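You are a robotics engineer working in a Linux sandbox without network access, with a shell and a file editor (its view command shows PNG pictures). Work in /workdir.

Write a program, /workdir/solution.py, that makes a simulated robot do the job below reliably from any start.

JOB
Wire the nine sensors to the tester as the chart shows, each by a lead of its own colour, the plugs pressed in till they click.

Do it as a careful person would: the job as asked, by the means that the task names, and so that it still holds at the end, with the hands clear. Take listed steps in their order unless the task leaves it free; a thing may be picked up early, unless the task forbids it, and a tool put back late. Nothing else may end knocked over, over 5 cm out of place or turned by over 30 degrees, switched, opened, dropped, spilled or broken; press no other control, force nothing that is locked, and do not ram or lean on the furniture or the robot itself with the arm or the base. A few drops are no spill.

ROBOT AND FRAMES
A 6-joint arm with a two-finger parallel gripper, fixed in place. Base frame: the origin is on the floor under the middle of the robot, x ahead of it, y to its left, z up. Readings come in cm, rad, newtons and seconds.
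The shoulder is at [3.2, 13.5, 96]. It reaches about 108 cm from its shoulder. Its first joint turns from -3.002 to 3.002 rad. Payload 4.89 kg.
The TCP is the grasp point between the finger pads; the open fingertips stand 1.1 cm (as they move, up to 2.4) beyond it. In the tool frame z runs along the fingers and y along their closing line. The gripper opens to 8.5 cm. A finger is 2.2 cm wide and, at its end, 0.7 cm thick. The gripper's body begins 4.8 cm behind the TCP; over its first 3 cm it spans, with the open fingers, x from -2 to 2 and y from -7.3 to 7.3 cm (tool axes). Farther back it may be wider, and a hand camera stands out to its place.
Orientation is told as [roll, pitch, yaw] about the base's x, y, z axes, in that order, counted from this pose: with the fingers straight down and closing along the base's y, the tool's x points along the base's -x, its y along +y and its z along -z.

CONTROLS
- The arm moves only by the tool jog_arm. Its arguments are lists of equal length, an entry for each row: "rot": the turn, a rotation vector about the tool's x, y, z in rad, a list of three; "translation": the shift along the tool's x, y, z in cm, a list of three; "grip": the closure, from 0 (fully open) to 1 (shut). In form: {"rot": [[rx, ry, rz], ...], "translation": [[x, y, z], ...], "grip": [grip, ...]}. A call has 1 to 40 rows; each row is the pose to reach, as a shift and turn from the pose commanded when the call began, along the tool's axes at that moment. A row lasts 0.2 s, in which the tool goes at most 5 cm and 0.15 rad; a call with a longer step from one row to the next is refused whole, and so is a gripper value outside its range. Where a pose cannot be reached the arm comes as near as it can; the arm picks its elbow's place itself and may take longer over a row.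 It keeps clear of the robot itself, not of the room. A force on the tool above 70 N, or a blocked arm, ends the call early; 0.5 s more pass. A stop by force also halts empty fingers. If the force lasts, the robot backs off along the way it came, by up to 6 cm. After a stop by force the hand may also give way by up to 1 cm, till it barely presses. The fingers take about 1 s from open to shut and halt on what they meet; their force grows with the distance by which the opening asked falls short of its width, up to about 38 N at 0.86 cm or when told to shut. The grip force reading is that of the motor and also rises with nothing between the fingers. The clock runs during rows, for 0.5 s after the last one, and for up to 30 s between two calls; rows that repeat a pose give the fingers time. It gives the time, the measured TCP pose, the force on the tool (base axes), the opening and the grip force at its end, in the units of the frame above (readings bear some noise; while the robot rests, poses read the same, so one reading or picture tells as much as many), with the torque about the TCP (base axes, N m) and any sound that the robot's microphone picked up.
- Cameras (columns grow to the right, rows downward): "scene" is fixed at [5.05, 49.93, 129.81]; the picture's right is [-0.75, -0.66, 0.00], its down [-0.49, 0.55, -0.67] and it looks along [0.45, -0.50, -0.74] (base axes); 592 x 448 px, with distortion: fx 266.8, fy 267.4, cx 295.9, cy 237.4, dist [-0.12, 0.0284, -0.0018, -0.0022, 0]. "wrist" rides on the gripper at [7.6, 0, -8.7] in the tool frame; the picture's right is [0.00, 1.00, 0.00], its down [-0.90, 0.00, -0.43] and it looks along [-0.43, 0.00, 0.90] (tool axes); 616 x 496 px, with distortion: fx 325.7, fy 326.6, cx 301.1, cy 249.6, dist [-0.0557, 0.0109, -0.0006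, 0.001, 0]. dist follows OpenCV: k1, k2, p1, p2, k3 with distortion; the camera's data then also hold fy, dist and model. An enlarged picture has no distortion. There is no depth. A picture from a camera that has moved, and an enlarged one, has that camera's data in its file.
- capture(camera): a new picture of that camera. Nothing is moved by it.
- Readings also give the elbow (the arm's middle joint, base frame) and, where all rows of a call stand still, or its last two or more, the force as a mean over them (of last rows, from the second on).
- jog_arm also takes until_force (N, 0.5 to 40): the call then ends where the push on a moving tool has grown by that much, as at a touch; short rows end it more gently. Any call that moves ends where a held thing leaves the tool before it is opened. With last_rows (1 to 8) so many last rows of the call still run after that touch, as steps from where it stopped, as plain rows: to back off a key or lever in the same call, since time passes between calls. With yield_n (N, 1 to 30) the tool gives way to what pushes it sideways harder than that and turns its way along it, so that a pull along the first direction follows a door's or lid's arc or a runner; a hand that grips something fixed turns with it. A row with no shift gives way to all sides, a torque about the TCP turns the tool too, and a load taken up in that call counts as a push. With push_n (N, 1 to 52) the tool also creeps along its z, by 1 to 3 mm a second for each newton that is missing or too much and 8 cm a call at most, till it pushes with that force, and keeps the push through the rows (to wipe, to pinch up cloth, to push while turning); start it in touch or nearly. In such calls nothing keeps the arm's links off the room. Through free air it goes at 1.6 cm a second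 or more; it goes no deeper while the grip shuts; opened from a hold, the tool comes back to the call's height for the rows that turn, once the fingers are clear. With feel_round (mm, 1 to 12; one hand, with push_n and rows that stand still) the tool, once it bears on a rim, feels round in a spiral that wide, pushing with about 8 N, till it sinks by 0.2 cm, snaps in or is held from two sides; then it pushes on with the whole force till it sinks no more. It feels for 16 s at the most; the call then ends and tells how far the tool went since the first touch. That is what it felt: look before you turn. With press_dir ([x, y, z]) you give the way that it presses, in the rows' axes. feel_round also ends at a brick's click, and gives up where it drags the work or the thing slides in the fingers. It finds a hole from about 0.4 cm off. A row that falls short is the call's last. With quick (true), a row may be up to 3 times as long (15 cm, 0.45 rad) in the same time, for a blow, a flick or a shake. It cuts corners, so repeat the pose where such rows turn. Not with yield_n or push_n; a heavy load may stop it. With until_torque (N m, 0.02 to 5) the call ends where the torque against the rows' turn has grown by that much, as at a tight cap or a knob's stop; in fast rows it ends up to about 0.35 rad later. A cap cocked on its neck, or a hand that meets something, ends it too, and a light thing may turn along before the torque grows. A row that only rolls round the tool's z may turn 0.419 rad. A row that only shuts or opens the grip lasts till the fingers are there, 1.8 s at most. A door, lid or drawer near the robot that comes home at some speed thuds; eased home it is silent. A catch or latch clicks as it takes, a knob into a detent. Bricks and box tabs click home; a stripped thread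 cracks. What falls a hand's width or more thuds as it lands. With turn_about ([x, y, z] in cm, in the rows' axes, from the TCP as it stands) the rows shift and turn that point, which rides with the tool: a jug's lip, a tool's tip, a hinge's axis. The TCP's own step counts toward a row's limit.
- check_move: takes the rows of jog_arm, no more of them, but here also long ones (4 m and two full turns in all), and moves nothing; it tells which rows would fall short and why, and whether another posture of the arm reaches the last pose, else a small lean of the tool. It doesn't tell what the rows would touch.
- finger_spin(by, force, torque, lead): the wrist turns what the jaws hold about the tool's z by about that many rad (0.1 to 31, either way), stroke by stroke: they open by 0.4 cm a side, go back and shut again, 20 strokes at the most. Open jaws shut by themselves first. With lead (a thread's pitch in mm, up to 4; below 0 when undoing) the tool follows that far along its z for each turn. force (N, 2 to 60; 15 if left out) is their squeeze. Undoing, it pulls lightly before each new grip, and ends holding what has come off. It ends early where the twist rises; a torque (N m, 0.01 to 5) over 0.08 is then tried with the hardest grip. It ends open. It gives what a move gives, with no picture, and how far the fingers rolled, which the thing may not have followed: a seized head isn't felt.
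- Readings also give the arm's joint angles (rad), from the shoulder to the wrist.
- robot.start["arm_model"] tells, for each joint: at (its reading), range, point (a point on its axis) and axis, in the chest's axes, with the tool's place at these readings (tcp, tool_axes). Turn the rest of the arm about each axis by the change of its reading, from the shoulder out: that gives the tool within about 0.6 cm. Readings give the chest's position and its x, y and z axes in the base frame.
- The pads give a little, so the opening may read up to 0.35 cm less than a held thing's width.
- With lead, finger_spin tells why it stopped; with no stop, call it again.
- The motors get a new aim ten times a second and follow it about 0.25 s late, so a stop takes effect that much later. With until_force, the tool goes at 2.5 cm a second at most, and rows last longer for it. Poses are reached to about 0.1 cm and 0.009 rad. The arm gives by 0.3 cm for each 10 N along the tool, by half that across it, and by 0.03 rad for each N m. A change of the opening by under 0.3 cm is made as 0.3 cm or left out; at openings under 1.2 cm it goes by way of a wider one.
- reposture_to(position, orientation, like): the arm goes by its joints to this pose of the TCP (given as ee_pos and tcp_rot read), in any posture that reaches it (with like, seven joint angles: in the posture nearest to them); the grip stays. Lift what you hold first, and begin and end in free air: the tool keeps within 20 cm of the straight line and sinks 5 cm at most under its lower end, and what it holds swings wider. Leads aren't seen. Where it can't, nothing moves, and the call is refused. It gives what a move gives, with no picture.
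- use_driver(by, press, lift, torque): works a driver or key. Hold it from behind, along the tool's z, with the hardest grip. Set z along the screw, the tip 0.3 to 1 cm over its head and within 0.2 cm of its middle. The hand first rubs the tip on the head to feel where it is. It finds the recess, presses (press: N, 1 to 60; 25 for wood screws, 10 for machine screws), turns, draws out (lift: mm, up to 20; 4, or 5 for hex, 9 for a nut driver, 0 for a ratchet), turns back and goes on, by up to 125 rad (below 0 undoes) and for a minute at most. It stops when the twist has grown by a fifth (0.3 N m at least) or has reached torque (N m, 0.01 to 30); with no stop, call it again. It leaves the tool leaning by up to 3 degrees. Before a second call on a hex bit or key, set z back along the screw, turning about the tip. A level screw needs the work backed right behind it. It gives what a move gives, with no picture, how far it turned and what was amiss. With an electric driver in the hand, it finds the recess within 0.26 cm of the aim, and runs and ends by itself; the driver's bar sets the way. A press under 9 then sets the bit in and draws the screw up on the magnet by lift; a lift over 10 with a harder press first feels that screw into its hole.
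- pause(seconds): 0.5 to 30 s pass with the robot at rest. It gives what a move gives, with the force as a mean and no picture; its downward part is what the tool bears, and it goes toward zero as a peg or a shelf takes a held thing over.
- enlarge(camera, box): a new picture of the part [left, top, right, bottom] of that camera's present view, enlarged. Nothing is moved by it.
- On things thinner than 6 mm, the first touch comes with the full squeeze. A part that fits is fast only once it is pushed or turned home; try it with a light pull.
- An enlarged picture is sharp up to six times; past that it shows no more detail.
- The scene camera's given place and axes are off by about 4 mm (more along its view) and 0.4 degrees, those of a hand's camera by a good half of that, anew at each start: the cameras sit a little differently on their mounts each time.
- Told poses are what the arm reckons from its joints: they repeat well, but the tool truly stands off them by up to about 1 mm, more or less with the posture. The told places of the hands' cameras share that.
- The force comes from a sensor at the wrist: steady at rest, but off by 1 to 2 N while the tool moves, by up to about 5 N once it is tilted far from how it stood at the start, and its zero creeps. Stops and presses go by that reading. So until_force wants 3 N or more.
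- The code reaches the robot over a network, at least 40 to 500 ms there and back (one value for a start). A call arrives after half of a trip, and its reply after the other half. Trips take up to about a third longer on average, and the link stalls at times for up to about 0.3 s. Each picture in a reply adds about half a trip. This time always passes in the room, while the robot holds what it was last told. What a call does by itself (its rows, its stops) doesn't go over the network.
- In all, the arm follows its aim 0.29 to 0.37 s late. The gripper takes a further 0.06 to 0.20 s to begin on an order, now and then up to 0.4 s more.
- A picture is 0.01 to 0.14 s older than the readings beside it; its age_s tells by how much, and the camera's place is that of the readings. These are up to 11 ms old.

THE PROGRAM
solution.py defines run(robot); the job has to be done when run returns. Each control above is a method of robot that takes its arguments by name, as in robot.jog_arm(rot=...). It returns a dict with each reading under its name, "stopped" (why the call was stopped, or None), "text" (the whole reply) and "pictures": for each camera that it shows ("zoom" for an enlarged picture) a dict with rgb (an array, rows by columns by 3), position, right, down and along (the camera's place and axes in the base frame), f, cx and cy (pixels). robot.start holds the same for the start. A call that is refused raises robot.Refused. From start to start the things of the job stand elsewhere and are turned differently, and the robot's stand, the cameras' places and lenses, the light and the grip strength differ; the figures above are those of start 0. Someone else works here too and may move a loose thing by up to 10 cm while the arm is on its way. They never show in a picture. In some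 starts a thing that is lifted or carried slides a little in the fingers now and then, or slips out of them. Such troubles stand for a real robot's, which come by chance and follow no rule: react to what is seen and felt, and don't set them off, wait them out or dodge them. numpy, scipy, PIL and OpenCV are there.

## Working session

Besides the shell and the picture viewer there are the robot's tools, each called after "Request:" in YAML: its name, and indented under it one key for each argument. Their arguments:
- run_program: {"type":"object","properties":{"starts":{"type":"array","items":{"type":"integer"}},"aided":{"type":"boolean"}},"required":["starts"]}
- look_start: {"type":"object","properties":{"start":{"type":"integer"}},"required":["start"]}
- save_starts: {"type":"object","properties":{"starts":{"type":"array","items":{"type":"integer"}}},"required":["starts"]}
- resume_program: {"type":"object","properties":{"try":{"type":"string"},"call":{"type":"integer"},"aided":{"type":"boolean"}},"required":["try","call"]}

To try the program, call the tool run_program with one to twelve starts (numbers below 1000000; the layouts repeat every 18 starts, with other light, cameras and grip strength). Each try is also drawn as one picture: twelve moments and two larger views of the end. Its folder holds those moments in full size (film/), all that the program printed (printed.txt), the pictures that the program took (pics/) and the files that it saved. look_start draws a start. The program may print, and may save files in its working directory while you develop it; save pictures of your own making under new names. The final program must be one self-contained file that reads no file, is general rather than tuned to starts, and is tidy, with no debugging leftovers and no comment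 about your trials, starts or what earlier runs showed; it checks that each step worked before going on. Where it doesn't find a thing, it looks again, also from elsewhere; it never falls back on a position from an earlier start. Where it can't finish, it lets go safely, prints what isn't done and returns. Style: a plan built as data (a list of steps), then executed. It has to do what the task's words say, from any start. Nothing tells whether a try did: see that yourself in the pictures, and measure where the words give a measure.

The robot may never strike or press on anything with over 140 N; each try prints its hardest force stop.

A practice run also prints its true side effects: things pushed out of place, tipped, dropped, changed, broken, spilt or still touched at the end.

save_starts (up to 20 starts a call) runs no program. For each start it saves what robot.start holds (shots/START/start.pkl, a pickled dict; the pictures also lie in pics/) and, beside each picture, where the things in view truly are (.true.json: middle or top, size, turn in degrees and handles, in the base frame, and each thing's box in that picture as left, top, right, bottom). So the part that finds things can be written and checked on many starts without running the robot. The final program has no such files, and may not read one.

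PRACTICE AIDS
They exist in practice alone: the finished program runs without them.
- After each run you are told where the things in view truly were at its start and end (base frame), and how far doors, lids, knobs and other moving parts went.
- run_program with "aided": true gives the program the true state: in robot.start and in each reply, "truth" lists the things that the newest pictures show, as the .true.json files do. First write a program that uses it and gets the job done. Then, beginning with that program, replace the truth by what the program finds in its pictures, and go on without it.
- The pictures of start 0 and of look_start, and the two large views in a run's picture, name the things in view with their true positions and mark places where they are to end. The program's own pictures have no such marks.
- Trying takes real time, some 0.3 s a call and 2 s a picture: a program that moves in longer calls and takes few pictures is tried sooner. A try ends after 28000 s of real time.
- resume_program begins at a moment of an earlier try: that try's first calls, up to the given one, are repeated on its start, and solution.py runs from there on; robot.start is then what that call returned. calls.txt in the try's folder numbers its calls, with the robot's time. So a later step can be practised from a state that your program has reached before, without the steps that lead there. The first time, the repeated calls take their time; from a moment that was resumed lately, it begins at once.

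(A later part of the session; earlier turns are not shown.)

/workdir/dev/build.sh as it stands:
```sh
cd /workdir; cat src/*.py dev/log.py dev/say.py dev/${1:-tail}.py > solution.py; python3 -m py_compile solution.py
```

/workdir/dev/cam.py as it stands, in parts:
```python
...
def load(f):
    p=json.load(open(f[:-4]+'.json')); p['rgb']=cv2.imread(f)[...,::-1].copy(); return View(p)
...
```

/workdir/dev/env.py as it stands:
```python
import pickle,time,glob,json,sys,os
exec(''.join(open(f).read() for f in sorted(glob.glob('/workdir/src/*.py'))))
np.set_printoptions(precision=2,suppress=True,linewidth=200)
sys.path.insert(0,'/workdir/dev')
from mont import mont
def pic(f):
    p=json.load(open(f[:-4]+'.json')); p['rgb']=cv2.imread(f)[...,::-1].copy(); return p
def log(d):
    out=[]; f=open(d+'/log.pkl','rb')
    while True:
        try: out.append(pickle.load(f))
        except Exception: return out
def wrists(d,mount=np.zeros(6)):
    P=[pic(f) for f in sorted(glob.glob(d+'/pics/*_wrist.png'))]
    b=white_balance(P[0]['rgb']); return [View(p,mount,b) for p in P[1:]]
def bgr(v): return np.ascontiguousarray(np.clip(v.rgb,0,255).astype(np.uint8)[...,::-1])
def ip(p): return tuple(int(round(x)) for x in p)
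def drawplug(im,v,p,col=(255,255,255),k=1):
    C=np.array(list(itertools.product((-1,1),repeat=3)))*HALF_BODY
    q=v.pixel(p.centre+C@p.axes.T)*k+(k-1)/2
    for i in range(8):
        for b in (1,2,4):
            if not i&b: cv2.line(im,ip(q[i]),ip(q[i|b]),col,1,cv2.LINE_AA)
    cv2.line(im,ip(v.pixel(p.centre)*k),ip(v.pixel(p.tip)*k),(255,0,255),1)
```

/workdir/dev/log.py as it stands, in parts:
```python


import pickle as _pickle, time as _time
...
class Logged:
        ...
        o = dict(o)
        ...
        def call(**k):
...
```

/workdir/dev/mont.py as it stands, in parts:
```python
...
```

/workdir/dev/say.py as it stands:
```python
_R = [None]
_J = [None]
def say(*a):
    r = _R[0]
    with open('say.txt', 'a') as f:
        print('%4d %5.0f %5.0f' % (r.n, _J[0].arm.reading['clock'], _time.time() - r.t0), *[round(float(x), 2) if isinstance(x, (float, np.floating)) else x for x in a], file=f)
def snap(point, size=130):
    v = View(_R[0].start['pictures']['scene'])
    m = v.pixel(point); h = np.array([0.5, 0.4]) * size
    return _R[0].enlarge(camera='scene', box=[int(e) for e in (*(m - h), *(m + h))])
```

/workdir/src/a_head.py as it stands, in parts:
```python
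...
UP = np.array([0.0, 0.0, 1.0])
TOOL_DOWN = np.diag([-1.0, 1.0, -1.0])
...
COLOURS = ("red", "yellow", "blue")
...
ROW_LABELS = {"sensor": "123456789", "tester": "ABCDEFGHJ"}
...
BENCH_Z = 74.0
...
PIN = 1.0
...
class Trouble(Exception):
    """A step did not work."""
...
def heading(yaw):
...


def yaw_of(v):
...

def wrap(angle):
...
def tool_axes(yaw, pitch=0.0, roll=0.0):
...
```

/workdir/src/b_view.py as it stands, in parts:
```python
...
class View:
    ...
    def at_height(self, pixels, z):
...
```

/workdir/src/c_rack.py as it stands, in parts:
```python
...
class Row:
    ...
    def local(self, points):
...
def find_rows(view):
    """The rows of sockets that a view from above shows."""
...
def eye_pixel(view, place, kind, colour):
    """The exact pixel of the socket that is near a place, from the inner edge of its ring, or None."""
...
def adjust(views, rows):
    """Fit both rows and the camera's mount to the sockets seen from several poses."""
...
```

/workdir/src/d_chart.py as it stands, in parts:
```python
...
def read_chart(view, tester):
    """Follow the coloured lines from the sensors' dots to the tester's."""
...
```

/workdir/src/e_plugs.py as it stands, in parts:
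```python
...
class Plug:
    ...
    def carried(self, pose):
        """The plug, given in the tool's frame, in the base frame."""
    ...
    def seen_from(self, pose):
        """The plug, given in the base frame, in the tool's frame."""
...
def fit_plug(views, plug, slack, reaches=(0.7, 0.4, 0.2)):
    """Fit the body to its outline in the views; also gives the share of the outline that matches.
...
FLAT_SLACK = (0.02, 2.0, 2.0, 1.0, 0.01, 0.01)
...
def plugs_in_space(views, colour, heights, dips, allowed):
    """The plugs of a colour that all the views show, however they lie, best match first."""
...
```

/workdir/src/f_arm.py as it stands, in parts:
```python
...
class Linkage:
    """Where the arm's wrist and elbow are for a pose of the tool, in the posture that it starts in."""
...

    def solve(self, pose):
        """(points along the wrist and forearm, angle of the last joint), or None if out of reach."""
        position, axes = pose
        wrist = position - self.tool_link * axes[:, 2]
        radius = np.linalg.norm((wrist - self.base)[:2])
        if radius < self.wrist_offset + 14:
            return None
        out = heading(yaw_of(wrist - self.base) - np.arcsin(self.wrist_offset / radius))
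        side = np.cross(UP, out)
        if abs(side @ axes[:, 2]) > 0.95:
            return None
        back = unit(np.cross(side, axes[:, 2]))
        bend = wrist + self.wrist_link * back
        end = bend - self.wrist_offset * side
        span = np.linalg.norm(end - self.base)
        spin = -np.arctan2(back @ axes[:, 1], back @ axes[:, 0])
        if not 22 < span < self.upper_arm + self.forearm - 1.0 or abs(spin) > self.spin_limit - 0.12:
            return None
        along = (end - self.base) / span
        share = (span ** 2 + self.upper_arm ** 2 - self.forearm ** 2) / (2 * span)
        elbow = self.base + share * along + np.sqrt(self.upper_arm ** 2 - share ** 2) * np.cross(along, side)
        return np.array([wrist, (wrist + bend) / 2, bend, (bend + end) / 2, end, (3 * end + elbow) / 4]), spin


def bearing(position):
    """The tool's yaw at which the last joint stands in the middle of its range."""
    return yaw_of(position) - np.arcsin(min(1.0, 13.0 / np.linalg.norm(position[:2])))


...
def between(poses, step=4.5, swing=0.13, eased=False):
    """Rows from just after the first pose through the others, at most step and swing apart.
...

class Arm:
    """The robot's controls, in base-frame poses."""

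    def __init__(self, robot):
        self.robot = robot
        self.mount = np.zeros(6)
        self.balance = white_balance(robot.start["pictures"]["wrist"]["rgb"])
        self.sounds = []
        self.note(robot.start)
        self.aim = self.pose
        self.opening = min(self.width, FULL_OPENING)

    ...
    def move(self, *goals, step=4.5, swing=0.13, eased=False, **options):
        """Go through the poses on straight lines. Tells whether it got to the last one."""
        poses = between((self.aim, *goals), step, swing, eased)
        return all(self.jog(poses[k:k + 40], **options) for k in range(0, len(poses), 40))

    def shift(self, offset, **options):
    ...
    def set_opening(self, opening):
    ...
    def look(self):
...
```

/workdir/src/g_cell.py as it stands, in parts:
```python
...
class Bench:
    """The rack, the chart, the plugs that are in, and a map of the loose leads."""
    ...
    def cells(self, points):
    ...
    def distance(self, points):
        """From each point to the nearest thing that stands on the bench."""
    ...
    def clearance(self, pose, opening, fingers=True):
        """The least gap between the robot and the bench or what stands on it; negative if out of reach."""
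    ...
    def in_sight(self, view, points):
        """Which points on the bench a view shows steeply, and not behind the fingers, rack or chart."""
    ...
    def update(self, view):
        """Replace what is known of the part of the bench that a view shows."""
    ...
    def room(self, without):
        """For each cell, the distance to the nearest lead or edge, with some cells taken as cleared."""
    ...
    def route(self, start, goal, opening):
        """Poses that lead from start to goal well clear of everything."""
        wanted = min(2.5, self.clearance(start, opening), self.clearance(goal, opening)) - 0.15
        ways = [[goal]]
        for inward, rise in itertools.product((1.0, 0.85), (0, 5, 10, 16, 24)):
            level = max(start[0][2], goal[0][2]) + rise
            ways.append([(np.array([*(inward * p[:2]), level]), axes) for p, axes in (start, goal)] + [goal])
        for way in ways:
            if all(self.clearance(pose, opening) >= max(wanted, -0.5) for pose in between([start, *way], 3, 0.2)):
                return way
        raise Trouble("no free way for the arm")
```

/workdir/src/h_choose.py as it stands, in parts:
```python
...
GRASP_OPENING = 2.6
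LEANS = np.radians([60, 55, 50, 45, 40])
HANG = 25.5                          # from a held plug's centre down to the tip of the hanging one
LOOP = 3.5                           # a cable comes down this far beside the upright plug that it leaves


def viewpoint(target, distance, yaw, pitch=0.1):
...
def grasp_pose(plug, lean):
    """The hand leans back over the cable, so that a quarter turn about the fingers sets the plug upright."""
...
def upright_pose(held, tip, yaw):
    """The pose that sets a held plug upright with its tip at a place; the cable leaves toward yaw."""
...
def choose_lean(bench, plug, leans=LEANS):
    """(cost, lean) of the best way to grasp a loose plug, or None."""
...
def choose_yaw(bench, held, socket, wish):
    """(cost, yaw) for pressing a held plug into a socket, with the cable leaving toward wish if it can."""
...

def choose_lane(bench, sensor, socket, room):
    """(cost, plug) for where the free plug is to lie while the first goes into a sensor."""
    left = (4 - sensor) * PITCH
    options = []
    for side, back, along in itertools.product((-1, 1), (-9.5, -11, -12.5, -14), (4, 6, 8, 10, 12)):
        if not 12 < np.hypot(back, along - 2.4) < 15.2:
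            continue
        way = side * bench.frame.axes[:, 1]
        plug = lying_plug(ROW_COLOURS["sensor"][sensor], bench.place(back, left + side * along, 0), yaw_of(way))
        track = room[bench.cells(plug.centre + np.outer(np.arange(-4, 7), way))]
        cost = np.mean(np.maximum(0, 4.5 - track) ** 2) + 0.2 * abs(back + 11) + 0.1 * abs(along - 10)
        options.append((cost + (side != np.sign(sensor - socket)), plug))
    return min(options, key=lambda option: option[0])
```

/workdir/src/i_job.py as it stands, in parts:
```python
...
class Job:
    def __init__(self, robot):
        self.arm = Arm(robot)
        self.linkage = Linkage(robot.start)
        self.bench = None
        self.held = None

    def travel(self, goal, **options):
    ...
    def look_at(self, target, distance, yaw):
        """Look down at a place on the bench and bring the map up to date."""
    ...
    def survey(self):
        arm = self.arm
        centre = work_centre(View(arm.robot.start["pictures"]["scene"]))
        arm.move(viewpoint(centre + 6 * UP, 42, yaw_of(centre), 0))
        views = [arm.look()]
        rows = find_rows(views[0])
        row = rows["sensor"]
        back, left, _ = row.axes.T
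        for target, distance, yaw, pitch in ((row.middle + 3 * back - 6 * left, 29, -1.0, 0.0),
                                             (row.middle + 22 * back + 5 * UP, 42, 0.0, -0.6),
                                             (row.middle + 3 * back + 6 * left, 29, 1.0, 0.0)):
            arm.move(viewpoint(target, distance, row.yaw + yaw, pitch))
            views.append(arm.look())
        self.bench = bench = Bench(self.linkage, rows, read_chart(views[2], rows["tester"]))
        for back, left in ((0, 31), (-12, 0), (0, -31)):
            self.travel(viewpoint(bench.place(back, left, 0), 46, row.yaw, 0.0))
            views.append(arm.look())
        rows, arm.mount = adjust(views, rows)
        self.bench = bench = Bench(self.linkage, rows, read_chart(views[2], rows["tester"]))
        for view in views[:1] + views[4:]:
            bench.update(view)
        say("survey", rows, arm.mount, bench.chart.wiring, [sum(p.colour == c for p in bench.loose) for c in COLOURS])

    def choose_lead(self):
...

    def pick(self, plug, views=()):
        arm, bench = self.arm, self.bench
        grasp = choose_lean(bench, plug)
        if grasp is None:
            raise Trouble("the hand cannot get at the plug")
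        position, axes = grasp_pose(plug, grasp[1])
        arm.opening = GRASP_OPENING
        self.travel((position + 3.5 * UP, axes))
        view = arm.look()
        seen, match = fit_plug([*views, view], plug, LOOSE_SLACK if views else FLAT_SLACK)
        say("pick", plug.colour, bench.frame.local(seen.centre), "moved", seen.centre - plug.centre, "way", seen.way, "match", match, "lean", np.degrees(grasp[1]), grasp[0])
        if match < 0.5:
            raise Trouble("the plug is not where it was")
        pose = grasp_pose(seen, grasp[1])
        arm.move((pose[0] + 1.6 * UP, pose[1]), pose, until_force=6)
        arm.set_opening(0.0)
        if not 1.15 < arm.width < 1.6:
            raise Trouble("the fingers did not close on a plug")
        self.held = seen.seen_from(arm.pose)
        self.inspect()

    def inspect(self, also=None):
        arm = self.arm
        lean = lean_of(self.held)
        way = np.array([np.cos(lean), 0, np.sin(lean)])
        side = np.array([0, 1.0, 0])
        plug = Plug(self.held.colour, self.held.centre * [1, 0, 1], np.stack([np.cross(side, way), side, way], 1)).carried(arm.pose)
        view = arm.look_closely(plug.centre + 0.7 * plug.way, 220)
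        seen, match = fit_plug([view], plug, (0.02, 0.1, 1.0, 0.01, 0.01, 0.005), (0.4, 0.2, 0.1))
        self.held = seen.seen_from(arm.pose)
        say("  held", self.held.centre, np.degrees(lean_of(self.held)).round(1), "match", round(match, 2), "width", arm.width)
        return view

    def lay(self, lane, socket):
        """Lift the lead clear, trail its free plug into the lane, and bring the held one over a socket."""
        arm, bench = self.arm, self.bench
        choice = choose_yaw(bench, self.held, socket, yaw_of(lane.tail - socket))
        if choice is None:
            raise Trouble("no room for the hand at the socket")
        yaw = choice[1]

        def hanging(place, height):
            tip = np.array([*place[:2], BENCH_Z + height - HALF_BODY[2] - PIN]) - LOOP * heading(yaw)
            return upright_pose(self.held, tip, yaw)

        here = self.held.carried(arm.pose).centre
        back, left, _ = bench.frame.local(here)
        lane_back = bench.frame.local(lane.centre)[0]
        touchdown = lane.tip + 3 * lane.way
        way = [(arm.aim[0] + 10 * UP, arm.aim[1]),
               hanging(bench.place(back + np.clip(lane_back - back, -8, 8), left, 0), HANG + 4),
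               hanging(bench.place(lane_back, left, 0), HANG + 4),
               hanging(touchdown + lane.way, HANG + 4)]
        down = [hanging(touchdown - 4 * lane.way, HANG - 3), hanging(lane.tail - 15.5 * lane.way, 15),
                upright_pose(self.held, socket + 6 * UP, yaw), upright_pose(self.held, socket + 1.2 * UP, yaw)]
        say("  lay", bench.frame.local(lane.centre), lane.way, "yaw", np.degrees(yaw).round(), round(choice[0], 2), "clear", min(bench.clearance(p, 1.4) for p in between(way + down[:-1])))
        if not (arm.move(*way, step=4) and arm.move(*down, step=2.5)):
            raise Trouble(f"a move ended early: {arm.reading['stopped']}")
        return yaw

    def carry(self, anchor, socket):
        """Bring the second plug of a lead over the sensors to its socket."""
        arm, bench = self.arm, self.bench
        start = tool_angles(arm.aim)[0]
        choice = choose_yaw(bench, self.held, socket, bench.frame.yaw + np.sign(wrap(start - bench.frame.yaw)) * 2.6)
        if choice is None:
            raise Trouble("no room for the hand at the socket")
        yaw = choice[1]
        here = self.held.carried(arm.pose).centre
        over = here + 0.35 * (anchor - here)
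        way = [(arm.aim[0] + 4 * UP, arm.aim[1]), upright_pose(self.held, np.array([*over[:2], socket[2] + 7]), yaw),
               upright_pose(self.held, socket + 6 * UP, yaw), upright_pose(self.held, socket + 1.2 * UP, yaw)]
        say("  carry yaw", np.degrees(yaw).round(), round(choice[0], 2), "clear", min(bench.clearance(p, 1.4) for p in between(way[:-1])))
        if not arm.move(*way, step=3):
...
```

```bash
cd /workdir && python3 - <<'E'
p='/workdir/src/f_arm.py'; s=open(p).read()
a=s.index('def bearing'); b=s.index('class Arm')
s=s[:a].rstrip('\n')+'''

    def angles(self, pose):
        """Yaw, pitch and roll, with the yaw counted on from the arm's bearing so that it never wraps."""
        roll, pitch, yaw = Rotation.from_matrix(pose[1] @ TOOL_DOWN).as_euler("xyz")
        middle = self.bearing(pose[0] - self.tool_link * pose[1][:, 2])
        return np.array([middle + wrap(yaw - middle), pitch, roll])

    def rows(self, poses, step=4.5, swing=0.13, eased=False):
        """Poses from just after the first through the others, at most step and swing apart.

        Eased rows change their speed slowly, so that a hanging lead does not swing."""
        states = [np.concatenate([pose[0], self.angles(pose)]) for pose in poses]
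        rows = states[:1]
        for start, goal in zip(states, states[1:]):
            count = max(np.linalg.norm((goal - start)[:3]) / step, np.linalg.norm((goal - start)[3:]) / swing, 1)
            rows += list(np.linspace(start, goal, int(np.ceil(count)) + 1)[1:])
        for span in (4, 5) if eased else ():
            padded = np.pad(rows, ((span - 1, span - 1), (0, 0)), "edge")
            rows = np.lib.stride_tricks.sliding_window_view(padded, span, axis=0).mean(-1)
        return [(row[:3], tool_axes(*row[3:])) for row in rows[1:]]


'''+s[b:]
s=s.replace('''    def solve(self, pose):''','''    def bearing(self, wrist):
        """The way the arm points when its wrist is at a place."""
        radius = np.linalg.norm((wrist - self.base)[:2])
        return yaw_of(wrist - self.base) - np.arcsin(min(self.wrist_offset / radius, 1.0))

    def solve(self, pose):''')
s=s.replace('''        radius = np.linalg.norm((wrist - self.base)[:2])
        if radius < self.wrist_offset + 14:
            return None
        out = heading(yaw_of(wrist - self.base) - np.arcsin(self.wrist_offset / radius))
        side = np.cross(UP, out)
        if abs(side @ axes[:, 2]) > 0.95:
            return None
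''','''        side = np.cross(UP, heading(self.bearing(wrist)))
        if np.linalg.norm((wrist - self.base)[:2]) < self.wrist_offset + 14 or abs(side @ axes[:, 2]) > 0.95:
            return None
''')
s=s.replace("poses = between((self.aim, *goals), step, swing, eased)","poses = self.linkage.rows((self.aim, *goals), step, swing, eased)")
s=s.replace("        self.robot = robot\n","        self.robot = robot\n        self.linkage = Linkage(robot.start)\n")
open(p,'w').write(s)

p='/workdir/src/g_cell.py'; s=open(p).read()
s=s.replace("between([start, *way], 3, 0.2)","self.linkage.rows([start, *way], 3, 0.2)")
open(p,'w').write(s)

p='/workdir/src/h_choose.py'; s=open(p).read()
s=s.replace('''HANG = 25.5                          # from a held plug's centre down to the tip of the hanging one
LOOP = 3.5                           # a cable comes down this far beside the upright plug that it leaves
''','''HANG = 26.3                          # from a held plug's centre down to the tip of the hanging one
LOOP = 6.0                           # and how far behind the upright hand it hangs
''')
a=s.index('def choose_lane')
s=s[:a]+'''def choose_lane(bench, sensor, room):
    """(cost, direction) from a sensor toward where its lead's free plug is to lie."""
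    options = []
    for side, slant in itertools.product((-1, 1), (26, 30, 34, 38, 42, 46)):
        way = heading(bench.frame.yaw + side * np.radians(90 + slant))
        track = room[bench.cells(bench.frame.socket(sensor) + np.outer(np.arange(14, 29), way))]
        options.append((np.mean(np.maximum(0, 5.0 - track) ** 2) + 0.05 * abs(slant - 34), way))
    return min(options, key=lambda option: option[0])


'''
open(p,'w').write(s)

p='/workdir/src/i_job.py'; s=open(p).read()
s=s.replace("        self.linkage = Linkage(robot.start)\n","        self.linkage = self.arm.linkage\n")
s=s.replace('say("survey", rows, arm.mount, bench.chart.wiring, ','say("survey", ')
a=s.index('    def pick(')
s=s[:a]+'''    def measure(self, colour, place, yaw):
        """Look at a place from two sides and give the loose plugs of a colour there."""
        arm, bench, views = self.arm, self.bench, []
        for swivel, pitch in ((0.0, -0.25), (0.0, 0.4)):
            poses = [viewpoint(place, distance, yaw + swivel, pitch) for distance in (27, 31, 35)]
            self.travel(next(pose for pose in poses if bench.clearance(pose, arm.opening) > 3))
            views.append(arm.look())
        return plugs_in_space(views, colour, BENCH_Z + np.array([0.7, 1.1, 1.5, 1.9]), (0, 0.25, 0.5, 0.75),
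                              lambda places: (bench.distance(places) > 0.4) & (np.linalg.norm(places - place, axis=1) < 16))

    def pick(self, plug, leans=LEANS):
        arm, bench = self.arm, self.bench
        arm.opening = GRASP_OPENING
        for _ in range(3):
            grasp = choose_lean(bench, plug, leans)
            if grasp is None:
                raise Trouble("the hand cannot get at the plug")
            position, axes = grasp_pose(plug, grasp[1])
            if np.linalg.norm(arm.aim[0] - position) > 6:
                self.travel((position + 10 * UP, axes))
            arm.move((position + 2.5 * UP, axes), step=3)
            seen, match = fit_plug([arm.look()], plug, FLAT_SLACK)
            say("pick", plug.colour, bench.frame.local(seen.centre), "moved", seen.centre - plug.centre, seen.way - plug.way, "match", match, "lean", np.degrees(grasp[1]), grasp[0])
            if match < 0.5:
                raise Trouble("the plug is not where it was")
            settled, plug = np.linalg.norm(seen.tip - plug.tip) < 0.5, seen
            if settled:
                break
        pose = grasp_pose(plug, grasp[1])
        arm.move((pose[0] + 1.6 * UP, pose[1]), pose, until_force=6)
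        arm.set_opening(0.0)
        if not 1.15 < arm.width < 1.6:
            raise Trouble("the fingers did not close on a plug")
        self.held = plug.seen_from(arm.pose)
        self.inspect()

'''+s[s.index('    def inspect('):s.index('    def lay(')]+'''    def lay(self, lane, socket):
        """Lift the lead clear, trail its free plug along the lane, and bring the held one over a socket."""
        arm, bench = self.arm, self.bench
        choice = choose_yaw(bench, self.held, socket, yaw_of(lane))
        if choice is None:
            raise Trouble("no room for the hand at the socket")
        yaw = self.linkage.angles(upright_pose(self.held, socket, choice[1]))[0]

        def hanging(place, height, wish):
            middle = self.linkage.bearing(place - LOOP * heading(wish))
            wish = np.clip(wish, middle - 2.8, middle + 2.8)
            centre = np.array([*place[:2], BENCH_Z + height]) - LOOP * heading(wish)
            return centre - tool_axes(wish) @ self.held.centre, tool_axes(wish)

        start = self.linkage.angles(arm.aim)[0]
        here = self.held.carried(arm.pose).centre + (LOOP + 1) * heading(start)
        back, left, _ = bench.frame.local(here)
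        touchdown = socket + 28 * lane
        lift = [(arm.aim[0] + 8 * UP, arm.aim[1]), hanging(here, HANG + 4, start)]
        way = [hanging(bench.place(min(back, -11), left, 0), HANG + 4, start), hanging(touchdown, HANG + 4, yaw)]
        down = [hanging(touchdown, HANG + 1, yaw), hanging(touchdown - 4 * lane, HANG - 4, yaw), hanging(socket + 12 * lane, 15, yaw)]
        last = [upright_pose(self.held, socket + 5 * UP, yaw), upright_pose(self.held, socket + 1.2 * UP, yaw)]
        say("  lay", np.degrees(yaw_of(lane)), "yaw", np.degrees(yaw), choice[0], "clear", min(bench.clearance(p, 1.4) for p in self.linkage.rows(lift + way + down + last[:-1])))
        if not (arm.move(*lift, step=3, eased=True) and arm.move(*way, eased=True) and arm.move(*down, step=2, eased=True)
                and arm.move(*last, until_force=6)):
            raise Trouble(f"a move ended early: {arm.reading['stopped']}")
        return yaw

    def carry(self, anchor, socket):
        """Bring the second plug of a lead over the sensors to its socket."""
        arm, bench = self.arm, self.bench
        start = self.linkage.angles(arm.aim)[0]
        choice = choose_yaw(bench, self.held, socket, bench.frame.yaw + np.sign(start - bench.frame.yaw) * 2.4)
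        if choice is None:
            raise Trouble("no room for the hand at the socket")
        yaw = choice[1]
        here = self.held.carried(arm.pose).centre
        over = here + 0.5 * (anchor - here)
        way = [(arm.aim[0] + 3 * UP, arm.aim[1]), upright_pose(self.held, np.array([*over[:2], socket[2] + 8]), (start + self.linkage.angles(upright_pose(self.held, socket, yaw))[0]) / 2),
               upright_pose(self.held, socket + 8 * UP, yaw), upright_pose(self.held, socket + 1.2 * UP, yaw)]
        say("  carry yaw", np.degrees(yaw), choice[0], "clear", min(bench.clearance(p, 1.4) for p in self.linkage.rows(way[:-1])))
        if not arm.move(*way, until_force=8):
            raise Trouble(f"a move ended early: {arm.reading['stopped']}")
        return yaw

    def press(self, kind, index, yaw):
        arm, bench = self.arm, self.bench
        socket = bench.rows[kind].socket(index)
        view = self.inspect()
        pixel = eye_pixel(view, socket, kind, self.held.colour)
        arm.sounds.clear()

        def offset():
            return self.held.carried(arm.pose).tip - socket

        arm.shift(0.3 * UP - offset())
        zero = arm.force
        aim = arm.aim[0] - offset()
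        arm.move((aim + 0.2 * UP, arm.aim[1]), (aim - 1.3 * UP, arm.aim[1]), step=0.25, until_force=5)
        say("  touch", offset(), arm.force - zero, arm.sounds, "eye", None if pixel is None else view.at_height(pixel, socket[2]) - socket)
        for extra in (1.2, 2.0):
            if not arm.sounds and offset()[2] < -0.1:
                arm.move((aim - (PIN + extra) * UP, arm.aim[1]), step=0.25, until_force=35)
                say("  push", offset(), arm.force - zero, arm.sounds)
        if not arm.sounds:
            self.inspect()
            raise Trouble("no click")
        bench.seated[kind, index] = self.held.carried(arm.pose)
        self.held = None
        arm.move((aim - PIN * UP, arm.aim[1]))
        arm.set_opening(2.3)
        out = arm.aim[0] - 3 * arm.aim[1][:, 2]
        if not arm.move((out, arm.aim[1]), (out + 6 * UP, arm.aim[1]), until_force=5):
            say("  retreat stopped")

    def wire(self):
        bench = self.bench
        plug, sensor, lane = self.choose_lead()
        index = bench.chart.wiring[sensor]
        mate = sorted((p for p in bench.loose if p.colour == plug.colour), key=lambda p: np.linalg.norm(p.centre - plug.centre))[1:2]
        hand = mate and np.sign(np.cross(-plug.way, mate[0].centre - plug.centre)[2])
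        say("WIRE", sensor + 1, ROW_LABELS["tester"][index])
        self.pick(plug)
        anchor = bench.rows["sensor"].socket(sensor)
        self.press("sensor", sensor, self.lay(lane, anchor))
        snap(anchor + 8 * lane)
        place = anchor + 19 * lane - 6 * UP
        mate = min(self.measure(plug.colour, place, yaw_of(-lane)), key=lambda p: np.linalg.norm(p.centre - place))
        side = np.sign(lane @ bench.frame.axes[:, 1])
        say("  MATE hand*side", hand and hand * side, "along", (mate.centre - anchor) @ lane, "front", (mate.centre - anchor) @ np.cross(UP, lane) * side, "z", mate.centre[2],
            "turn front", side * np.degrees(wrap(yaw_of(mate.way) - yaw_of(lane))), "dip", np.degrees(np.arcsin(-mate.way[2])), "roll", np.degrees(np.arcsin(mate.axes[2, 1])))
        self.pick(mate, LEANS[2:])
        self.press("tester", index, self.carry(anchor, bench.rows["tester"].socket(index)))
        self.look_at(bench.place(0, 0, 0), 40, bench.frame.yaw)
        snap(bench.place(3, 0, 7))
        if not bench.in_sight(self.arm.look(), plug.centre):
            self.look_at(plug.centre, 36, bench.frame.yaw)


'''
open(p,'w').write(s)
E
cat > dev/tail.py <<'E'
def run(robot):
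    import traceback
    robot = _R[0] = Logged(robot)
    job = _J[0] = Job(robot)
    try:
        job.survey()
        for _ in range(9):
            job.wire()
            if _time.time() - robot.t0 > 1200: break
    except Exception:
        say(traceback.format_exc()[-400:])
        job.arm.look()
        snap(job.arm.pose[0])
E
sh dev/build.sh; python3 - <<'E'
exec(open('/workdir/dev/env.py').read())
say=print
cal=pickle.load(open('/workdir/tmp/cal.pkl','rb'))
for k in (0,2,5):
    rows,mount=cal[k]; V=wrists(f'/workdir/runs/006_start{k}',mount)
    st=pickle.load(open(f'/workdir/shots/{k}/start.pkl','rb'))
    b=Bench(Linkage(st),rows,read_chart(V[4],rows['tester']))
    t=time.time()
    for v in V[5:]: b.update(v)
    print(k,[sum(p.colour==c for p in b.loose) for c in COLOURS],time.time()-t)
E
```

```text
Traceback (most recent call last):
  File "<stdin>", line 7, in <module>
TypeError: list indices must be integers or slices, not str
```

```bash
cd /workdir; cat >> dev/env.py <<'E'
say=print
def offline_bench(k):
    V=wrists(f'/workdir/runs/006_start{k}')
    rows,mount=adjust(V,find_rows(V[0]))
    st=pickle.load(open(f'/workdir/shots/{k}/start.pkl','rb'))
    b=Bench(Linkage(st),rows,read_chart(V[4],rows['tester']))
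    for v in V[:1]+V[5:]: b.update(v)
    return b,V
E
python3 - <<'E'
exec(open('/workdir/dev/env.py').read())
for k in (0,2,5):
    t=time.time(); b,V=offline_bench(k)
    print(k,[sum(p.colour==c for p in b.loose) for c in COLOURS],time.time()-t)
E
```

```text
0 [6, 6, 4] 1.7816755771636963
2 [6, 6, 4] 1.7537474632263184
5 [5, 6, 4] 1.788532018661499
```

Request:
run_program:
  starts: [0,1,3,4]

```text
start 0: the program crashed; ended at 22 s after 16 calls; force stops 0; side effects: none; picture: runs/009_start0/film.png
truly, at the start (base frame, cm): red lead middle [71.4, 18.1, 74.3]; red plug middle [65.7, 10.6, 74.7], turned -117.0 degrees; red plug middle [69.3, 8.9, 74.7], turned -80.0 degrees; yellow lead middle [64.3, 27.4, 74.3]; yellow plug middle [62.3, 18.1, 74.7], turned -91.0 degrees; yellow plug middle [66.3, 18.2, 74.7], turned -55.0 degrees; blue lead middle [65.9, -49.2, 74.3]; red lead middle [82.9, 28.1, 74.3]; red plug middle [78.3, 19.9, 74.7], turned -134.0 degrees; red plug middle [82.1, 18.7, 74.7], turned 93.0 degrees; yellow lead middle [66.4, -12.2, 74.3]; yellow plug middle [61.3, -4.2, 74.7], turned -66.0 degrees; yellow plug middle [65.0, -2.8, 74.7], turned -1.0 degrees; red lead middle [89.2, 28.9, 74.3]; red plug middle [86.6, 19.8, 74.7], turned 45.0 degrees; red plug middle [90.6, 19.6, 74.7], turned -62.0 degrees
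truly, at the end (base frame, cm): red lead middle [71.4, 18.1, 74.3]; red plug middle [65.7, 10.6, 74.7], turned -117.0 degrees; red plug middle [69.3, 8.9, 74.7], turned -80.0 degrees; yellow lead middle [64.3, 27.4, 74.3]; yellow plug middle [62.3, 18.1, 74.7], turned -91.0 degrees; yellow plug middle [66.3, 18.2, 74.7], turned -55.0 degrees; blue lead middle [65.9, -49.2, 74.3]; blue plug middle [62.2, -40.5, 74.7], turned -76.0 degrees; blue plug middle [66.1, -39.7, 74.7], turned -11.0 degrees; red lead middle [82.9, 28.1, 74.3]; red plug middle [78.3, 19.9, 74.7], turned -134.0 degrees; red plug middle [82.1, 18.7, 74.7], turned 93.0 degrees; yellow lead middle [66.4, -12.2, 74.3]; yellow plug middle [61.3, -4.2, 74.7], turned -66.0 degrees; yellow plug middle [65.0, -2.8, 74.7], turned -1.0 degrees; blue lead middle [82.0, -45.9, 74.3]
Traceback (most recent call last):
  File "solution.py", line 1117, in run
    job.wire()
    ~~~~~~~~^^
  File "solution.py", line 1062, in wire
    plug, sensor, lane = self.choose_lead()
                         ~~~~~~~~~~~~~~~~^^
  File "solution.py", line 931, in choose_lead
    cost, lane = choose_lane(bench, sensor, socket, room)
                 ~~~~~~~~~~~^^^^^^^^^^^^^^^^^^^^^^^^^^^^^
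TypeError: choose_lane() takes 3 positional arguments but 4 were given

During handling of the above exception, another exception occurred:

Traceback (most recent call last):
  File "solution.py", line 1122, in run
    snap(job.arm.pose[0])
    ~~~~^^^^^^^^^^^^^^^^^
  File "solution.py", line 1109, in snap
    return _R[0].enlarge(camera='scene', box=[int(e) for e in (*(m - h), *(m + h))])
           ~~~~~~~~~~~~~^^^^^^^^^^^^^^^^^^^^^^^^^^^^^^^^^^^^^^^^^^^^^^^^^^^^^^^^^^^^
  File "solution.py", line 1098, in call
    o = getattr(s.r, name)(**k); s.n += 1; s.dump(name, k, o); return o
Refused: -14 is not a number from 0 to 448

start 1: the program ran to its end; ended at 20 s after 16 calls; force stops 0; side effects: none; picture: runs/009_start1/film.png
truly, at the start (base frame, cm): red lead middle [67.2, 36.7, 74.3]; red plug middle [62.7, 28.4, 74.7], turned -119.0 degrees; red plug middle [66.5, 27.3, 74.7], turned -55.0 degrees; yellow lead middle [57.8, 30.8, 74.3]; yellow plug middle [57.2, 21.4, 74.7], turned -94.0 degrees; yellow plug middle [61.2, 22.0, 74.7], turned -30.0 degrees; blue lead middle [59.3, -28.1, 74.3]; blue plug middle [56.2, -19.5, 74.7], turned -135.0 degrees; blue plug middle [60.1, -18.5, 74.7], turned 81.0 degrees; red lead middle [73.4, 36.6, 74.3]; red plug middle [70.5, 27.7, 74.7], turned -129.0 degrees; red plug middle [74.4, 27.2, 74.7], turned 66.0 degrees; yellow lead middle [60.1, -10.8, 74.3]; yellow plug middle [58.0, -1.8, 74.7], turned -115.0 degrees; yellow plug middle [62.0, -1.4, 74.7], turned -89.0 degrees; blue lead middle [76.4, -39.4, 74.3]
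truly, at the end (base frame, cm): red lead middle [67.2, 36.7, 74.3]; red plug middle [62.7, 28.4, 74.7], turned -119.0 degrees; red plug middle [66.5, 27.3, 74.7], turned -55.0 degrees; yellow lead middle [57.8, 30.8, 74.3]; yellow plug middle [57.2, 21.4, 74.7], turned -94.0 degrees; yellow plug middle [61.2, 22.0, 74.7], turned -30.0 degrees; blue lead middle [59.3, -28.1, 74.3]; blue plug middle [56.2, -19.5, 74.7], turned -135.0 degrees; blue plug middle [60.1, -18.5, 74.7], turned 81.0 degrees; red lead middle [73.4, 36.6, 74.3]; red plug middle [70.5, 27.7, 74.7], turned -129.0 degrees; red plug middle [74.4, 27.2, 74.7], turned 66.0 degrees; yellow lead middle [60.1, -10.8, 74.3]; yellow plug middle [58.0, -1.8, 74.7], turned -115.0 degrees; yellow plug middle [62.0, -1.4, 74.7], turned -89.0 degrees; blue lead middle [76.4, -39.4, 74.3]

start 3: the program ran to its end; ended at 24 s after 16 calls; force stops 0; side effects: none; picture: runs/009_start3/film.png
truly, at the start (base frame, cm): red lead middle [61.9, 35.1, 74.3]; red plug middle [60.1, 25.9, 74.7], turned -90.0 degrees; red plug middle [64.1, 26.0, 74.7], turned -54.0 degrees; yellow lead middle [54.6, 31.2, 74.3]; yellow plug middle [50.2, 22.8, 74.7], turned -107.0 degrees; yellow plug middle [54.0, 21.7, 74.7], turned -71.0 degrees; blue lead middle [45.5, -38.5, 74.2]; blue plug middle [49.0, -29.7, 74.7], turned -122.0 degrees; blue plug middle [52.4, -31.9, 74.7], turned -21.0 degrees; red lead middle [68.6, 39.2, 74.3]; red plug middle [67.9, 29.8, 74.7], turned -83.0 degrees; red plug middle [71.9, 30.3, 74.7], turned -47.0 degrees; yellow lead middle [54.3, -12.9, 74.3]; yellow plug middle [51.9, -4.9, 74.7], turned -130.0 degrees; yellow plug middle [55.9, -4.5, 74.7],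 turned -63.0 degrees; blue lead middle [56.6, -28.1, 74.3]
truly, at the end (base frame, cm): red lead middle [61.9, 35.1, 74.3]; red plug middle [60.1, 25.9, 74.7], turned -90.0 degrees; red plug middle [64.1, 26.0, 74.7], turned -54.0 degrees; yellow lead middle [54.6, 31.2, 74.3]; yellow plug middle [50.2, 22.8, 74.7], turned -107.0 degrees; yellow plug middle [54.0, 21.7, 74.7], turned -71.0 degrees; blue lead middle [45.5, -38.5, 74.2]; blue plug middle [49.0, -29.7, 74.7], turned -122.0 degrees; blue plug middle [52.4, -31.9, 74.7], turned -21.0 degrees; red lead middle [68.6, 39.2, 74.3]; red plug middle [67.9, 29.8, 74.7], turned -83.0 degrees; red plug middle [71.9, 30.3, 74.7], turned -47.0 degrees; yellow lead middle [54.3, -12.9, 74.3]; yellow plug middle [51.9, -4.9, 74.7], turned -130.0 degrees; yellow plug middle [55.9, -4.5, 74.7], turned -63.0 degrees; blue lead middle [56.6, -28.1, 74.3]

start 4: the program ran to its end; ended at 22 s after 16 calls; force stops 0; side effects: none; picture: runs/009_start4/film.png
truly, at the start (base frame, cm): red lead middle [69.3, 27.5, 74.3]; red plug middle [65.0, 19.0, 74.7], turned -106.0 degrees; red plug middle [68.9, 18.1, 74.7], turned -70.0 degrees; yellow lead middle [60.3, 36.8, 74.3]; yellow plug middle [58.0, 27.6, 74.7], turned -93.0 degrees; yellow plug middle [62.0, 27.5, 74.7], turned -56.0 degrees; blue lead middle [60.2, -32.4, 74.3]; blue plug middle [59.4, -23.0, 74.7], turned -94.0 degrees; blue plug middle [63.4, -23.5, 74.7], turned -29.0 degrees; red lead middle [79.0, 42.8, 74.3]; red plug middle [77.9, 33.4, 74.7], turned -86.0 degrees; red plug middle [81.9, 33.8, 74.7], turned -50.0 degrees; yellow lead middle [68.3, -0.4, 74.3]; yellow plug middle [65.8, 8.7, 74.7], turned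 -84.0 degrees; yellow plug middle [69.8, 8.9, 74.7], turned -19.0 degrees; blue lead middle [79.4, -34.4, 74.3]
truly, at the end (base frame, cm): red lead middle [69.3, 27.5, 74.3]; red plug middle [65.0, 19.0, 74.7], turned -106.0 degrees; red plug middle [68.9, 18.1, 74.7], turned -70.0 degrees; yellow lead middle [60.3, 36.8, 74.3]; yellow plug middle [58.0, 27.6, 74.7], turned -93.0 degrees; yellow plug middle [62.0, 27.5, 74.7], turned -56.0 degrees; blue lead middle [60.2, -32.4, 74.3]; blue plug middle [59.4, -23.0, 74.7], turned -94.0 degrees; blue plug middle [63.4, -23.5, 74.7], turned -29.0 degrees; red lead middle [79.0, 42.8, 74.3]; red plug middle [77.9, 33.4, 74.7], turned -86.0 degrees; red plug middle [81.9, 33.8, 74.7], turned -50.0 degrees; yellow lead middle [68.3, -0.4, 74.3]; yellow plug middle [65.8, 8.7, 74.7], turned -84.0 degrees; yellow plug middle [69.8, 8.9, 74.7], turned -19.0 degrees; blue lead middle [79.4, -34.4, 74.3]
```

```bash
cd /workdir; for s in 0 1 3 4; do echo "== $s"; cut -c1-200 runs/009_start$s/say.txt | grep -v '^  File\|^    \|Traceback'; done
```

```text
== 0
  14    20    17 survey [6, 6, 5]
  14    20    17 in run
TypeError: choose_lane() takes 3 positional arguments but 4 were given

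== 1
  14    18    17 survey [6, 6, 6]
  14    18    17 in run
TypeError: choose_lane() takes 3 positional arguments but 4 were given

== 3
  14    21    18 survey [6, 6, 6]
  14    21    18 in run
TypeError: choose_lane() takes 3 positional arguments but 4 were given

== 4
  14    20    18 survey [6, 6, 5]
  14    20    18 in run
TypeError: choose_lane() takes 3 positional arguments but 4 were given
```

```bash
cd /workdir && python3 -m pylint --version 2>&1 | head -1; python3 -m pyflakes --version 2>&1 | head -1; python3 -c "import mujoco" 2>&1 | tail -1
cat > dev/lint.py <<'E'
import ast,sys,builtins,symtable
src=open('/workdir/solution.py').read(); tree=ast.parse(src)
top=symtable.symtable(src,'s','exec')
known={s.get_name() for s in top.get_symbols() if s.is_assigned() or s.is_imported() or s.is_namespace()}|set(dir(builtins))
used=set()
def walk(t):
    for s in t.get_symbols():
        if s.is_referenced() and s.is_global():
            used.add(s.get_name())
            if s.get_name() not in known: print('UNDEFINED',s.get_name(),'in',t.get_name())
        if t.get_type()=='function' and s.is_local() and not s.is_referenced() and not s.get_name().startswith(('_','.')) and '-u' in sys.argv:
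            def fr(t,n): return any((n in c.get_identifiers() and c.lookup(n).is_free()) for c in t.get_children())
            if not fr(t,s.get_name()): print('unused local',s.get_name(),'in',t.get_name())
    for c in t.get_children(): walk(c)
walk(top)
funcs={n.name:(n,0) for n in tree.body if isinstance(n,ast.FunctionDef)}
cls={c.name:{n.name:(n,1) for n in c.body if isinstance(n,ast.FunctionDef)} for c in tree.body if isinstance(c,ast.ClassDef)}
attrs={c.name:set(cls[c.name])|{n.attr for n in ast.walk(c) if isinstance(n,ast.Attribute) and isinstance(n.ctx,ast.Store)}|{n.target.id for n in c.body if isinstance(n,ast.AnnAssign)} for c in tree.body if isinstance(c,ast.ClassDef)}
OBJ={'arm':'Arm','bench':'Bench','job':'Job','linkage':'Linkage','eyes':'Eyes','hand':'Hand'}
def check(call,fn,skip):
    a=fn.args; names=[x.arg for x in a.args][skip:]
    if any(isinstance(x,ast.Starred) for x in call.args) or any(k.arg is None for k in call.keywords): return
    kw=[k.arg for k in call.keywords]; n=len(call.args)
    need=names[:len(names)-len(a.defaults)]
    if (n>len(names) and not a.vararg) or any(x not in kw for x in need[n:]) or (not a.kwarg and any(k not in names+[x.arg for x in a.kwonlyargs] for k in kw)):
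        print('ARGS',call.lineno,ast.unparse(call)[:100])
for node in tree.body:
    me=node.name if isinstance(node,ast.ClassDef) else None
    def owner(v):
        name=v.id if isinstance(v,ast.Name) else v.attr if isinstance(v,ast.Attribute) else None
        o=me if name=='self' else OBJ.get(name)
        return o if o in cls else None
    for n in ast.walk(node):
        if isinstance(n,ast.Attribute):
            used.add(n.attr)
            if owner(n.value) and n.attr not in attrs[owner(n.value)]: print('NO ATTR',n.lineno,ast.unparse(n))
        if isinstance(n,ast.Call):
            if isinstance(n.func,ast.Name) and n.func.id in funcs: check(n,*funcs[n.func.id])
            elif isinstance(n.func,ast.Attribute) and owner(n.func.value) and n.func.attr in cls[owner(n.func.value)]: check(n,*cls[owner(n.func.value)][n.func.attr])
if '-u' in sys.argv:
    print('unused:',[k for k in (known-set(dir(builtins)))|set().union(*attrs.values()) if k not in used and not k.startswith('_')])
    print('long lines:',[i+1 for i,l in enumerate(src.split('\n')) if len(l)>120])
E
cat > dev/build.sh <<'E'
cd /workdir; cat src/*.py dev/log.py dev/say.py dev/${1:-tail}.py > solution.py; python3 dev/lint.py
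E
sh dev/build.sh
sed -i 's/choose_lane(bench, sensor, socket, room)/choose_lane(bench, sensor, room)/' src/i_job.py
python3 - <<'E'
p='/workdir/dev/say.py'; s=open(p).read()
s=s.replace("m = v.pixel(point); h = np.array([0.5, 0.4]) * size","h = np.array([0.5, 0.4]) * size; m = np.clip(v.pixel(point), h + 1, np.array([591, 447]) - h)")
open(p,'w').write(s)
E
echo --; sh dev/build.sh
```

```text
python3.13: No module named pylint
python3.13: No module named pyflakes
ARGS 931 choose_lane(bench, sensor, socket, room)
--
```

Request:
run_program:
  starts: [0,1,3,4]
  aided: true

```text
start 0: the program ran to its end; ended at 99 s after 49 calls; force stops 0; side effects: pt lead4 b is still touched; picture: runs/010_start0/film.png
truly, at the start (base frame, cm): red lead middle [71.4, 18.1, 74.3]; red plug middle [65.7, 10.6, 74.7], turned -117.0 degrees; red plug middle [69.3, 8.9, 74.7], turned -80.0 degrees; yellow lead middle [64.3, 27.4, 74.3]; yellow plug middle [62.3, 18.1, 74.7], turned -91.0 degrees; yellow plug middle [66.3, 18.2, 74.7], turned -55.0 degrees; blue lead middle [65.9, -49.2, 74.3]; red lead middle [82.9, 28.1, 74.3]; red plug middle [78.3, 19.9, 74.7], turned -134.0 degrees; red plug middle [82.1, 18.7, 74.7], turned 93.0 degrees; yellow lead middle [66.4, -12.2, 74.3]; yellow plug middle [61.3, -4.2, 74.7], turned -66.0 degrees; yellow plug middle [65.0, -2.8, 74.7], turned -1.0 degrees; red lead middle [89.2, 28.9, 74.3]; red plug middle [86.6, 19.8, 74.7], turned 45.0 degrees; red plug middle [90.6, 19.6, 74.7], turned -62.0 degrees
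truly, at the end (base frame, cm): red lead middle [71.4, 18.1, 74.3]; red plug middle [65.7, 10.6, 74.7], turned -117.0 degrees; red plug middle [69.3, 8.9, 74.7], turned -80.0 degrees; yellow lead middle [64.3, 27.4, 74.3]; yellow plug middle [62.3, 18.1, 74.7], turned -91.0 degrees; yellow plug middle [66.3, 18.2, 74.7], turned -55.0 degrees; red lead middle [82.9, 28.1, 74.3]; red plug middle [78.3, 19.9, 74.7], turned -134.0 degrees; red plug middle [82.1, 18.7, 74.7], turned 93.0 degrees; yellow lead middle [77.7, -1.0, 88.5]; yellow plug middle [75.5, 6.0, 82.0], turned -120.0 degrees; yellow plug middle [85.9, -1.9, 83.4], turned 105.0 degrees; blue plug middle [80.4, -36.6, 74.7], turned 0.0 degrees; red lead middle [89.2, 28.9, 74.3]; red plug middle [86.6, 19.8, 74.7], turned 45.0 degrees; red plug middle [90.6, 19.6, 74.7], turned -62.0 degrees

start 1: the program ran to its end; ended at 189 s after 89 calls; force stops 0; side effects: pt lead4 b is still touched; picture: runs/010_start1/film.png
truly, at the start (base frame, cm): red lead middle [67.2, 36.7, 74.3]; red plug middle [62.7, 28.4, 74.7], turned -119.0 degrees; red plug middle [66.5, 27.3, 74.7], turned -55.0 degrees; yellow lead middle [57.8, 30.8, 74.3]; yellow plug middle [57.2, 21.4, 74.7], turned -94.0 degrees; yellow plug middle [61.2, 22.0, 74.7], turned -30.0 degrees; blue lead middle [59.3, -28.1, 74.3]; blue plug middle [56.2, -19.5, 74.7], turned -135.0 degrees; blue plug middle [60.1, -18.5, 74.7], turned 81.0 degrees; red lead middle [73.4, 36.6, 74.3]; red plug middle [70.5, 27.7, 74.7], turned -129.0 degrees; red plug middle [74.4, 27.2, 74.7], turned 66.0 degrees; yellow lead middle [60.1, -10.8, 74.3]; yellow plug middle [58.0, -1.8, 74.7], turned -115.0 degrees; yellow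 plug middle [62.0, -1.4, 74.7], turned -89.0 degrees; blue lead middle [76.4, -39.4, 74.3]
truly, at the end (base frame, cm): red lead middle [67.2, 36.7, 74.3]; red plug middle [62.7, 28.4, 74.7], turned -119.0 degrees; red plug middle [66.5, 27.3, 74.7], turned -55.0 degrees; yellow lead middle [57.8, 30.8, 74.3]; yellow plug middle [57.2, 21.4, 74.7], turned -94.0 degrees; yellow plug middle [61.2, 22.0, 74.7], turned -30.0 degrees; blue lead middle [75.2, -11.0, 90.0]; blue plug middle [80.9, -17.1, 82.5], turned -135.0 degrees; blue plug middle [70.5, -5.0, 82.0], turned 134.0 degrees; red lead middle [73.4, 36.6, 74.3]; red plug middle [70.5, 27.7, 74.7], turned -129.0 degrees; red plug middle [74.4, 27.2, 74.7], turned 66.0 degrees; yellow lead middle [73.0, 4.4, 85.5]; yellow plug middle [70.5, 11.0, 82.0], turned -120.0 degrees; yellow plug middle [80.9, 3.1, 83.3], turned 30.0 degrees; blue lead middle [76.4, -39.4, 74.3]

start 3: the program ran to its end; ended at 115 s after 49 calls; force stops 0; side effects: pt lead5 b is still touched; pt lead5 is still touched; picture: runs/010_start3/film.png
truly, at the start (base frame, cm): red lead middle [61.9, 35.1, 74.3]; red plug middle [60.1, 25.9, 74.7], turned -90.0 degrees; red plug middle [64.1, 26.0, 74.7], turned -54.0 degrees; yellow lead middle [54.6, 31.2, 74.3]; yellow plug middle [50.2, 22.8, 74.7], turned -107.0 degrees; yellow plug middle [54.0, 21.7, 74.7], turned -71.0 degrees; blue lead middle [45.5, -38.5, 74.2]; blue plug middle [49.0, -29.7, 74.7], turned -122.0 degrees; blue plug middle [52.4, -31.9, 74.7], turned -21.0 degrees; red lead middle [68.6, 39.2, 74.3]; red plug middle [67.9, 29.8, 74.7], turned -83.0 degrees; red plug middle [71.9, 30.3, 74.7], turned -47.0 degrees; yellow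 lead middle [54.3, -12.9, 74.3]; yellow plug middle [51.9, -4.9, 74.7], turned -130.0 degrees; yellow plug middle [55.9, -4.5, 74.7], turned -63.0 degrees; blue lead middle [56.6, -28.1, 74.3]
truly, at the end (base frame, cm): red lead middle [61.9, 35.1, 74.3]; red plug middle [60.1, 25.9, 74.7], turned -90.0 degrees; red plug middle [64.1, 26.0, 74.7], turned -54.0 degrees; yellow lead middle [54.6, 31.2, 74.3]; yellow plug middle [50.2, 22.8, 74.7], turned -107.0 degrees; yellow plug middle [54.0, 21.7, 74.7], turned -71.0 degrees; blue lead middle [45.5, -38.5, 74.2]; blue plug middle [49.0, -29.7, 74.7], turned -122.0 degrees; blue plug middle [52.4, -31.9, 74.7], turned -21.0 degrees; red lead middle [68.6, 39.2, 74.3]; red plug middle [67.9, 29.8, 74.7], turned -83.0 degrees; red plug middle [71.9, 30.3, 74.7], turned -47.0 degrees; yellow lead middle [54.3, -12.9, 74.3]; yellow plug middle [51.9, -4.9, 74.7], turned -134.0 degrees; yellow plug middle [55.9, -4.5, 74.7], turned -70.0 degrees; blue lead middle [73.4, -12.8, 84.6]

start 4: the program ran to its end; ended at 107 s after 51 calls; force stops 0; side effects: pt lead4 b is still touched; picture: runs/010_start4/film.png
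truly, at the start (base frame, cm): red lead middle [69.3, 27.5, 74.3]; red plug middle [65.0, 19.0, 74.7], turned -106.0 degrees; red plug middle [68.9, 18.1, 74.7], turned -70.0 degrees; yellow lead middle [60.3, 36.8, 74.3]; yellow plug middle [58.0, 27.6, 74.7], turned -93.0 degrees; yellow plug middle [62.0, 27.5, 74.7], turned -56.0 degrees; blue lead middle [60.2, -32.4, 74.3]; blue plug middle [59.4, -23.0, 74.7], turned -94.0 degrees; blue plug middle [63.4, -23.5, 74.7], turned -29.0 degrees; red lead middle [79.0, 42.8, 74.3]; red plug middle [77.9, 33.4, 74.7], turned -86.0 degrees; red plug middle [81.9, 33.8, 74.7], turned -50.0 degrees; yellow lead middle [68.3, -0.4, 74.3]; yellow plug middle [65.8, 8.7, 74.7], turned -84.0 degrees; yellow plug middle [69.8, 8.9, 74.7], turned -19.0 degrees; blue lead middle [79.4, -34.4, 74.3]
truly, at the end (base frame, cm): red lead middle [69.3, 27.5, 74.3]; red plug middle [65.0, 19.0, 74.7], turned -106.0 degrees; red plug middle [68.9, 18.1, 74.7], turned -70.0 degrees; yellow lead middle [60.3, 36.8, 74.3]; yellow plug middle [58.0, 27.6, 74.7], turned -93.0 degrees; yellow plug middle [62.0, 27.5, 74.7], turned -56.0 degrees; blue lead middle [60.2, -32.4, 74.3]; blue plug middle [59.4, -23.0, 74.7], turned -94.0 degrees; blue plug middle [63.4, -23.5, 74.7], turned -29.0 degrees; yellow lead middle [79.9, 0.1, 89.8]; yellow plug middle [75.5, -8.0, 82.0], turned 119.0 degrees; yellow plug middle [85.6, 4.4, 82.9], turned -61.0 degrees; blue lead middle [79.4, -34.4, 74.3]; blue plug middle [78.5, -25.0, 74.7], turned -94.0 degrees; blue plug middle [82.4, -25.4, 74.7], turned -28.0 degrees; red lead middle [87.0, 43.3, 74.3]
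```

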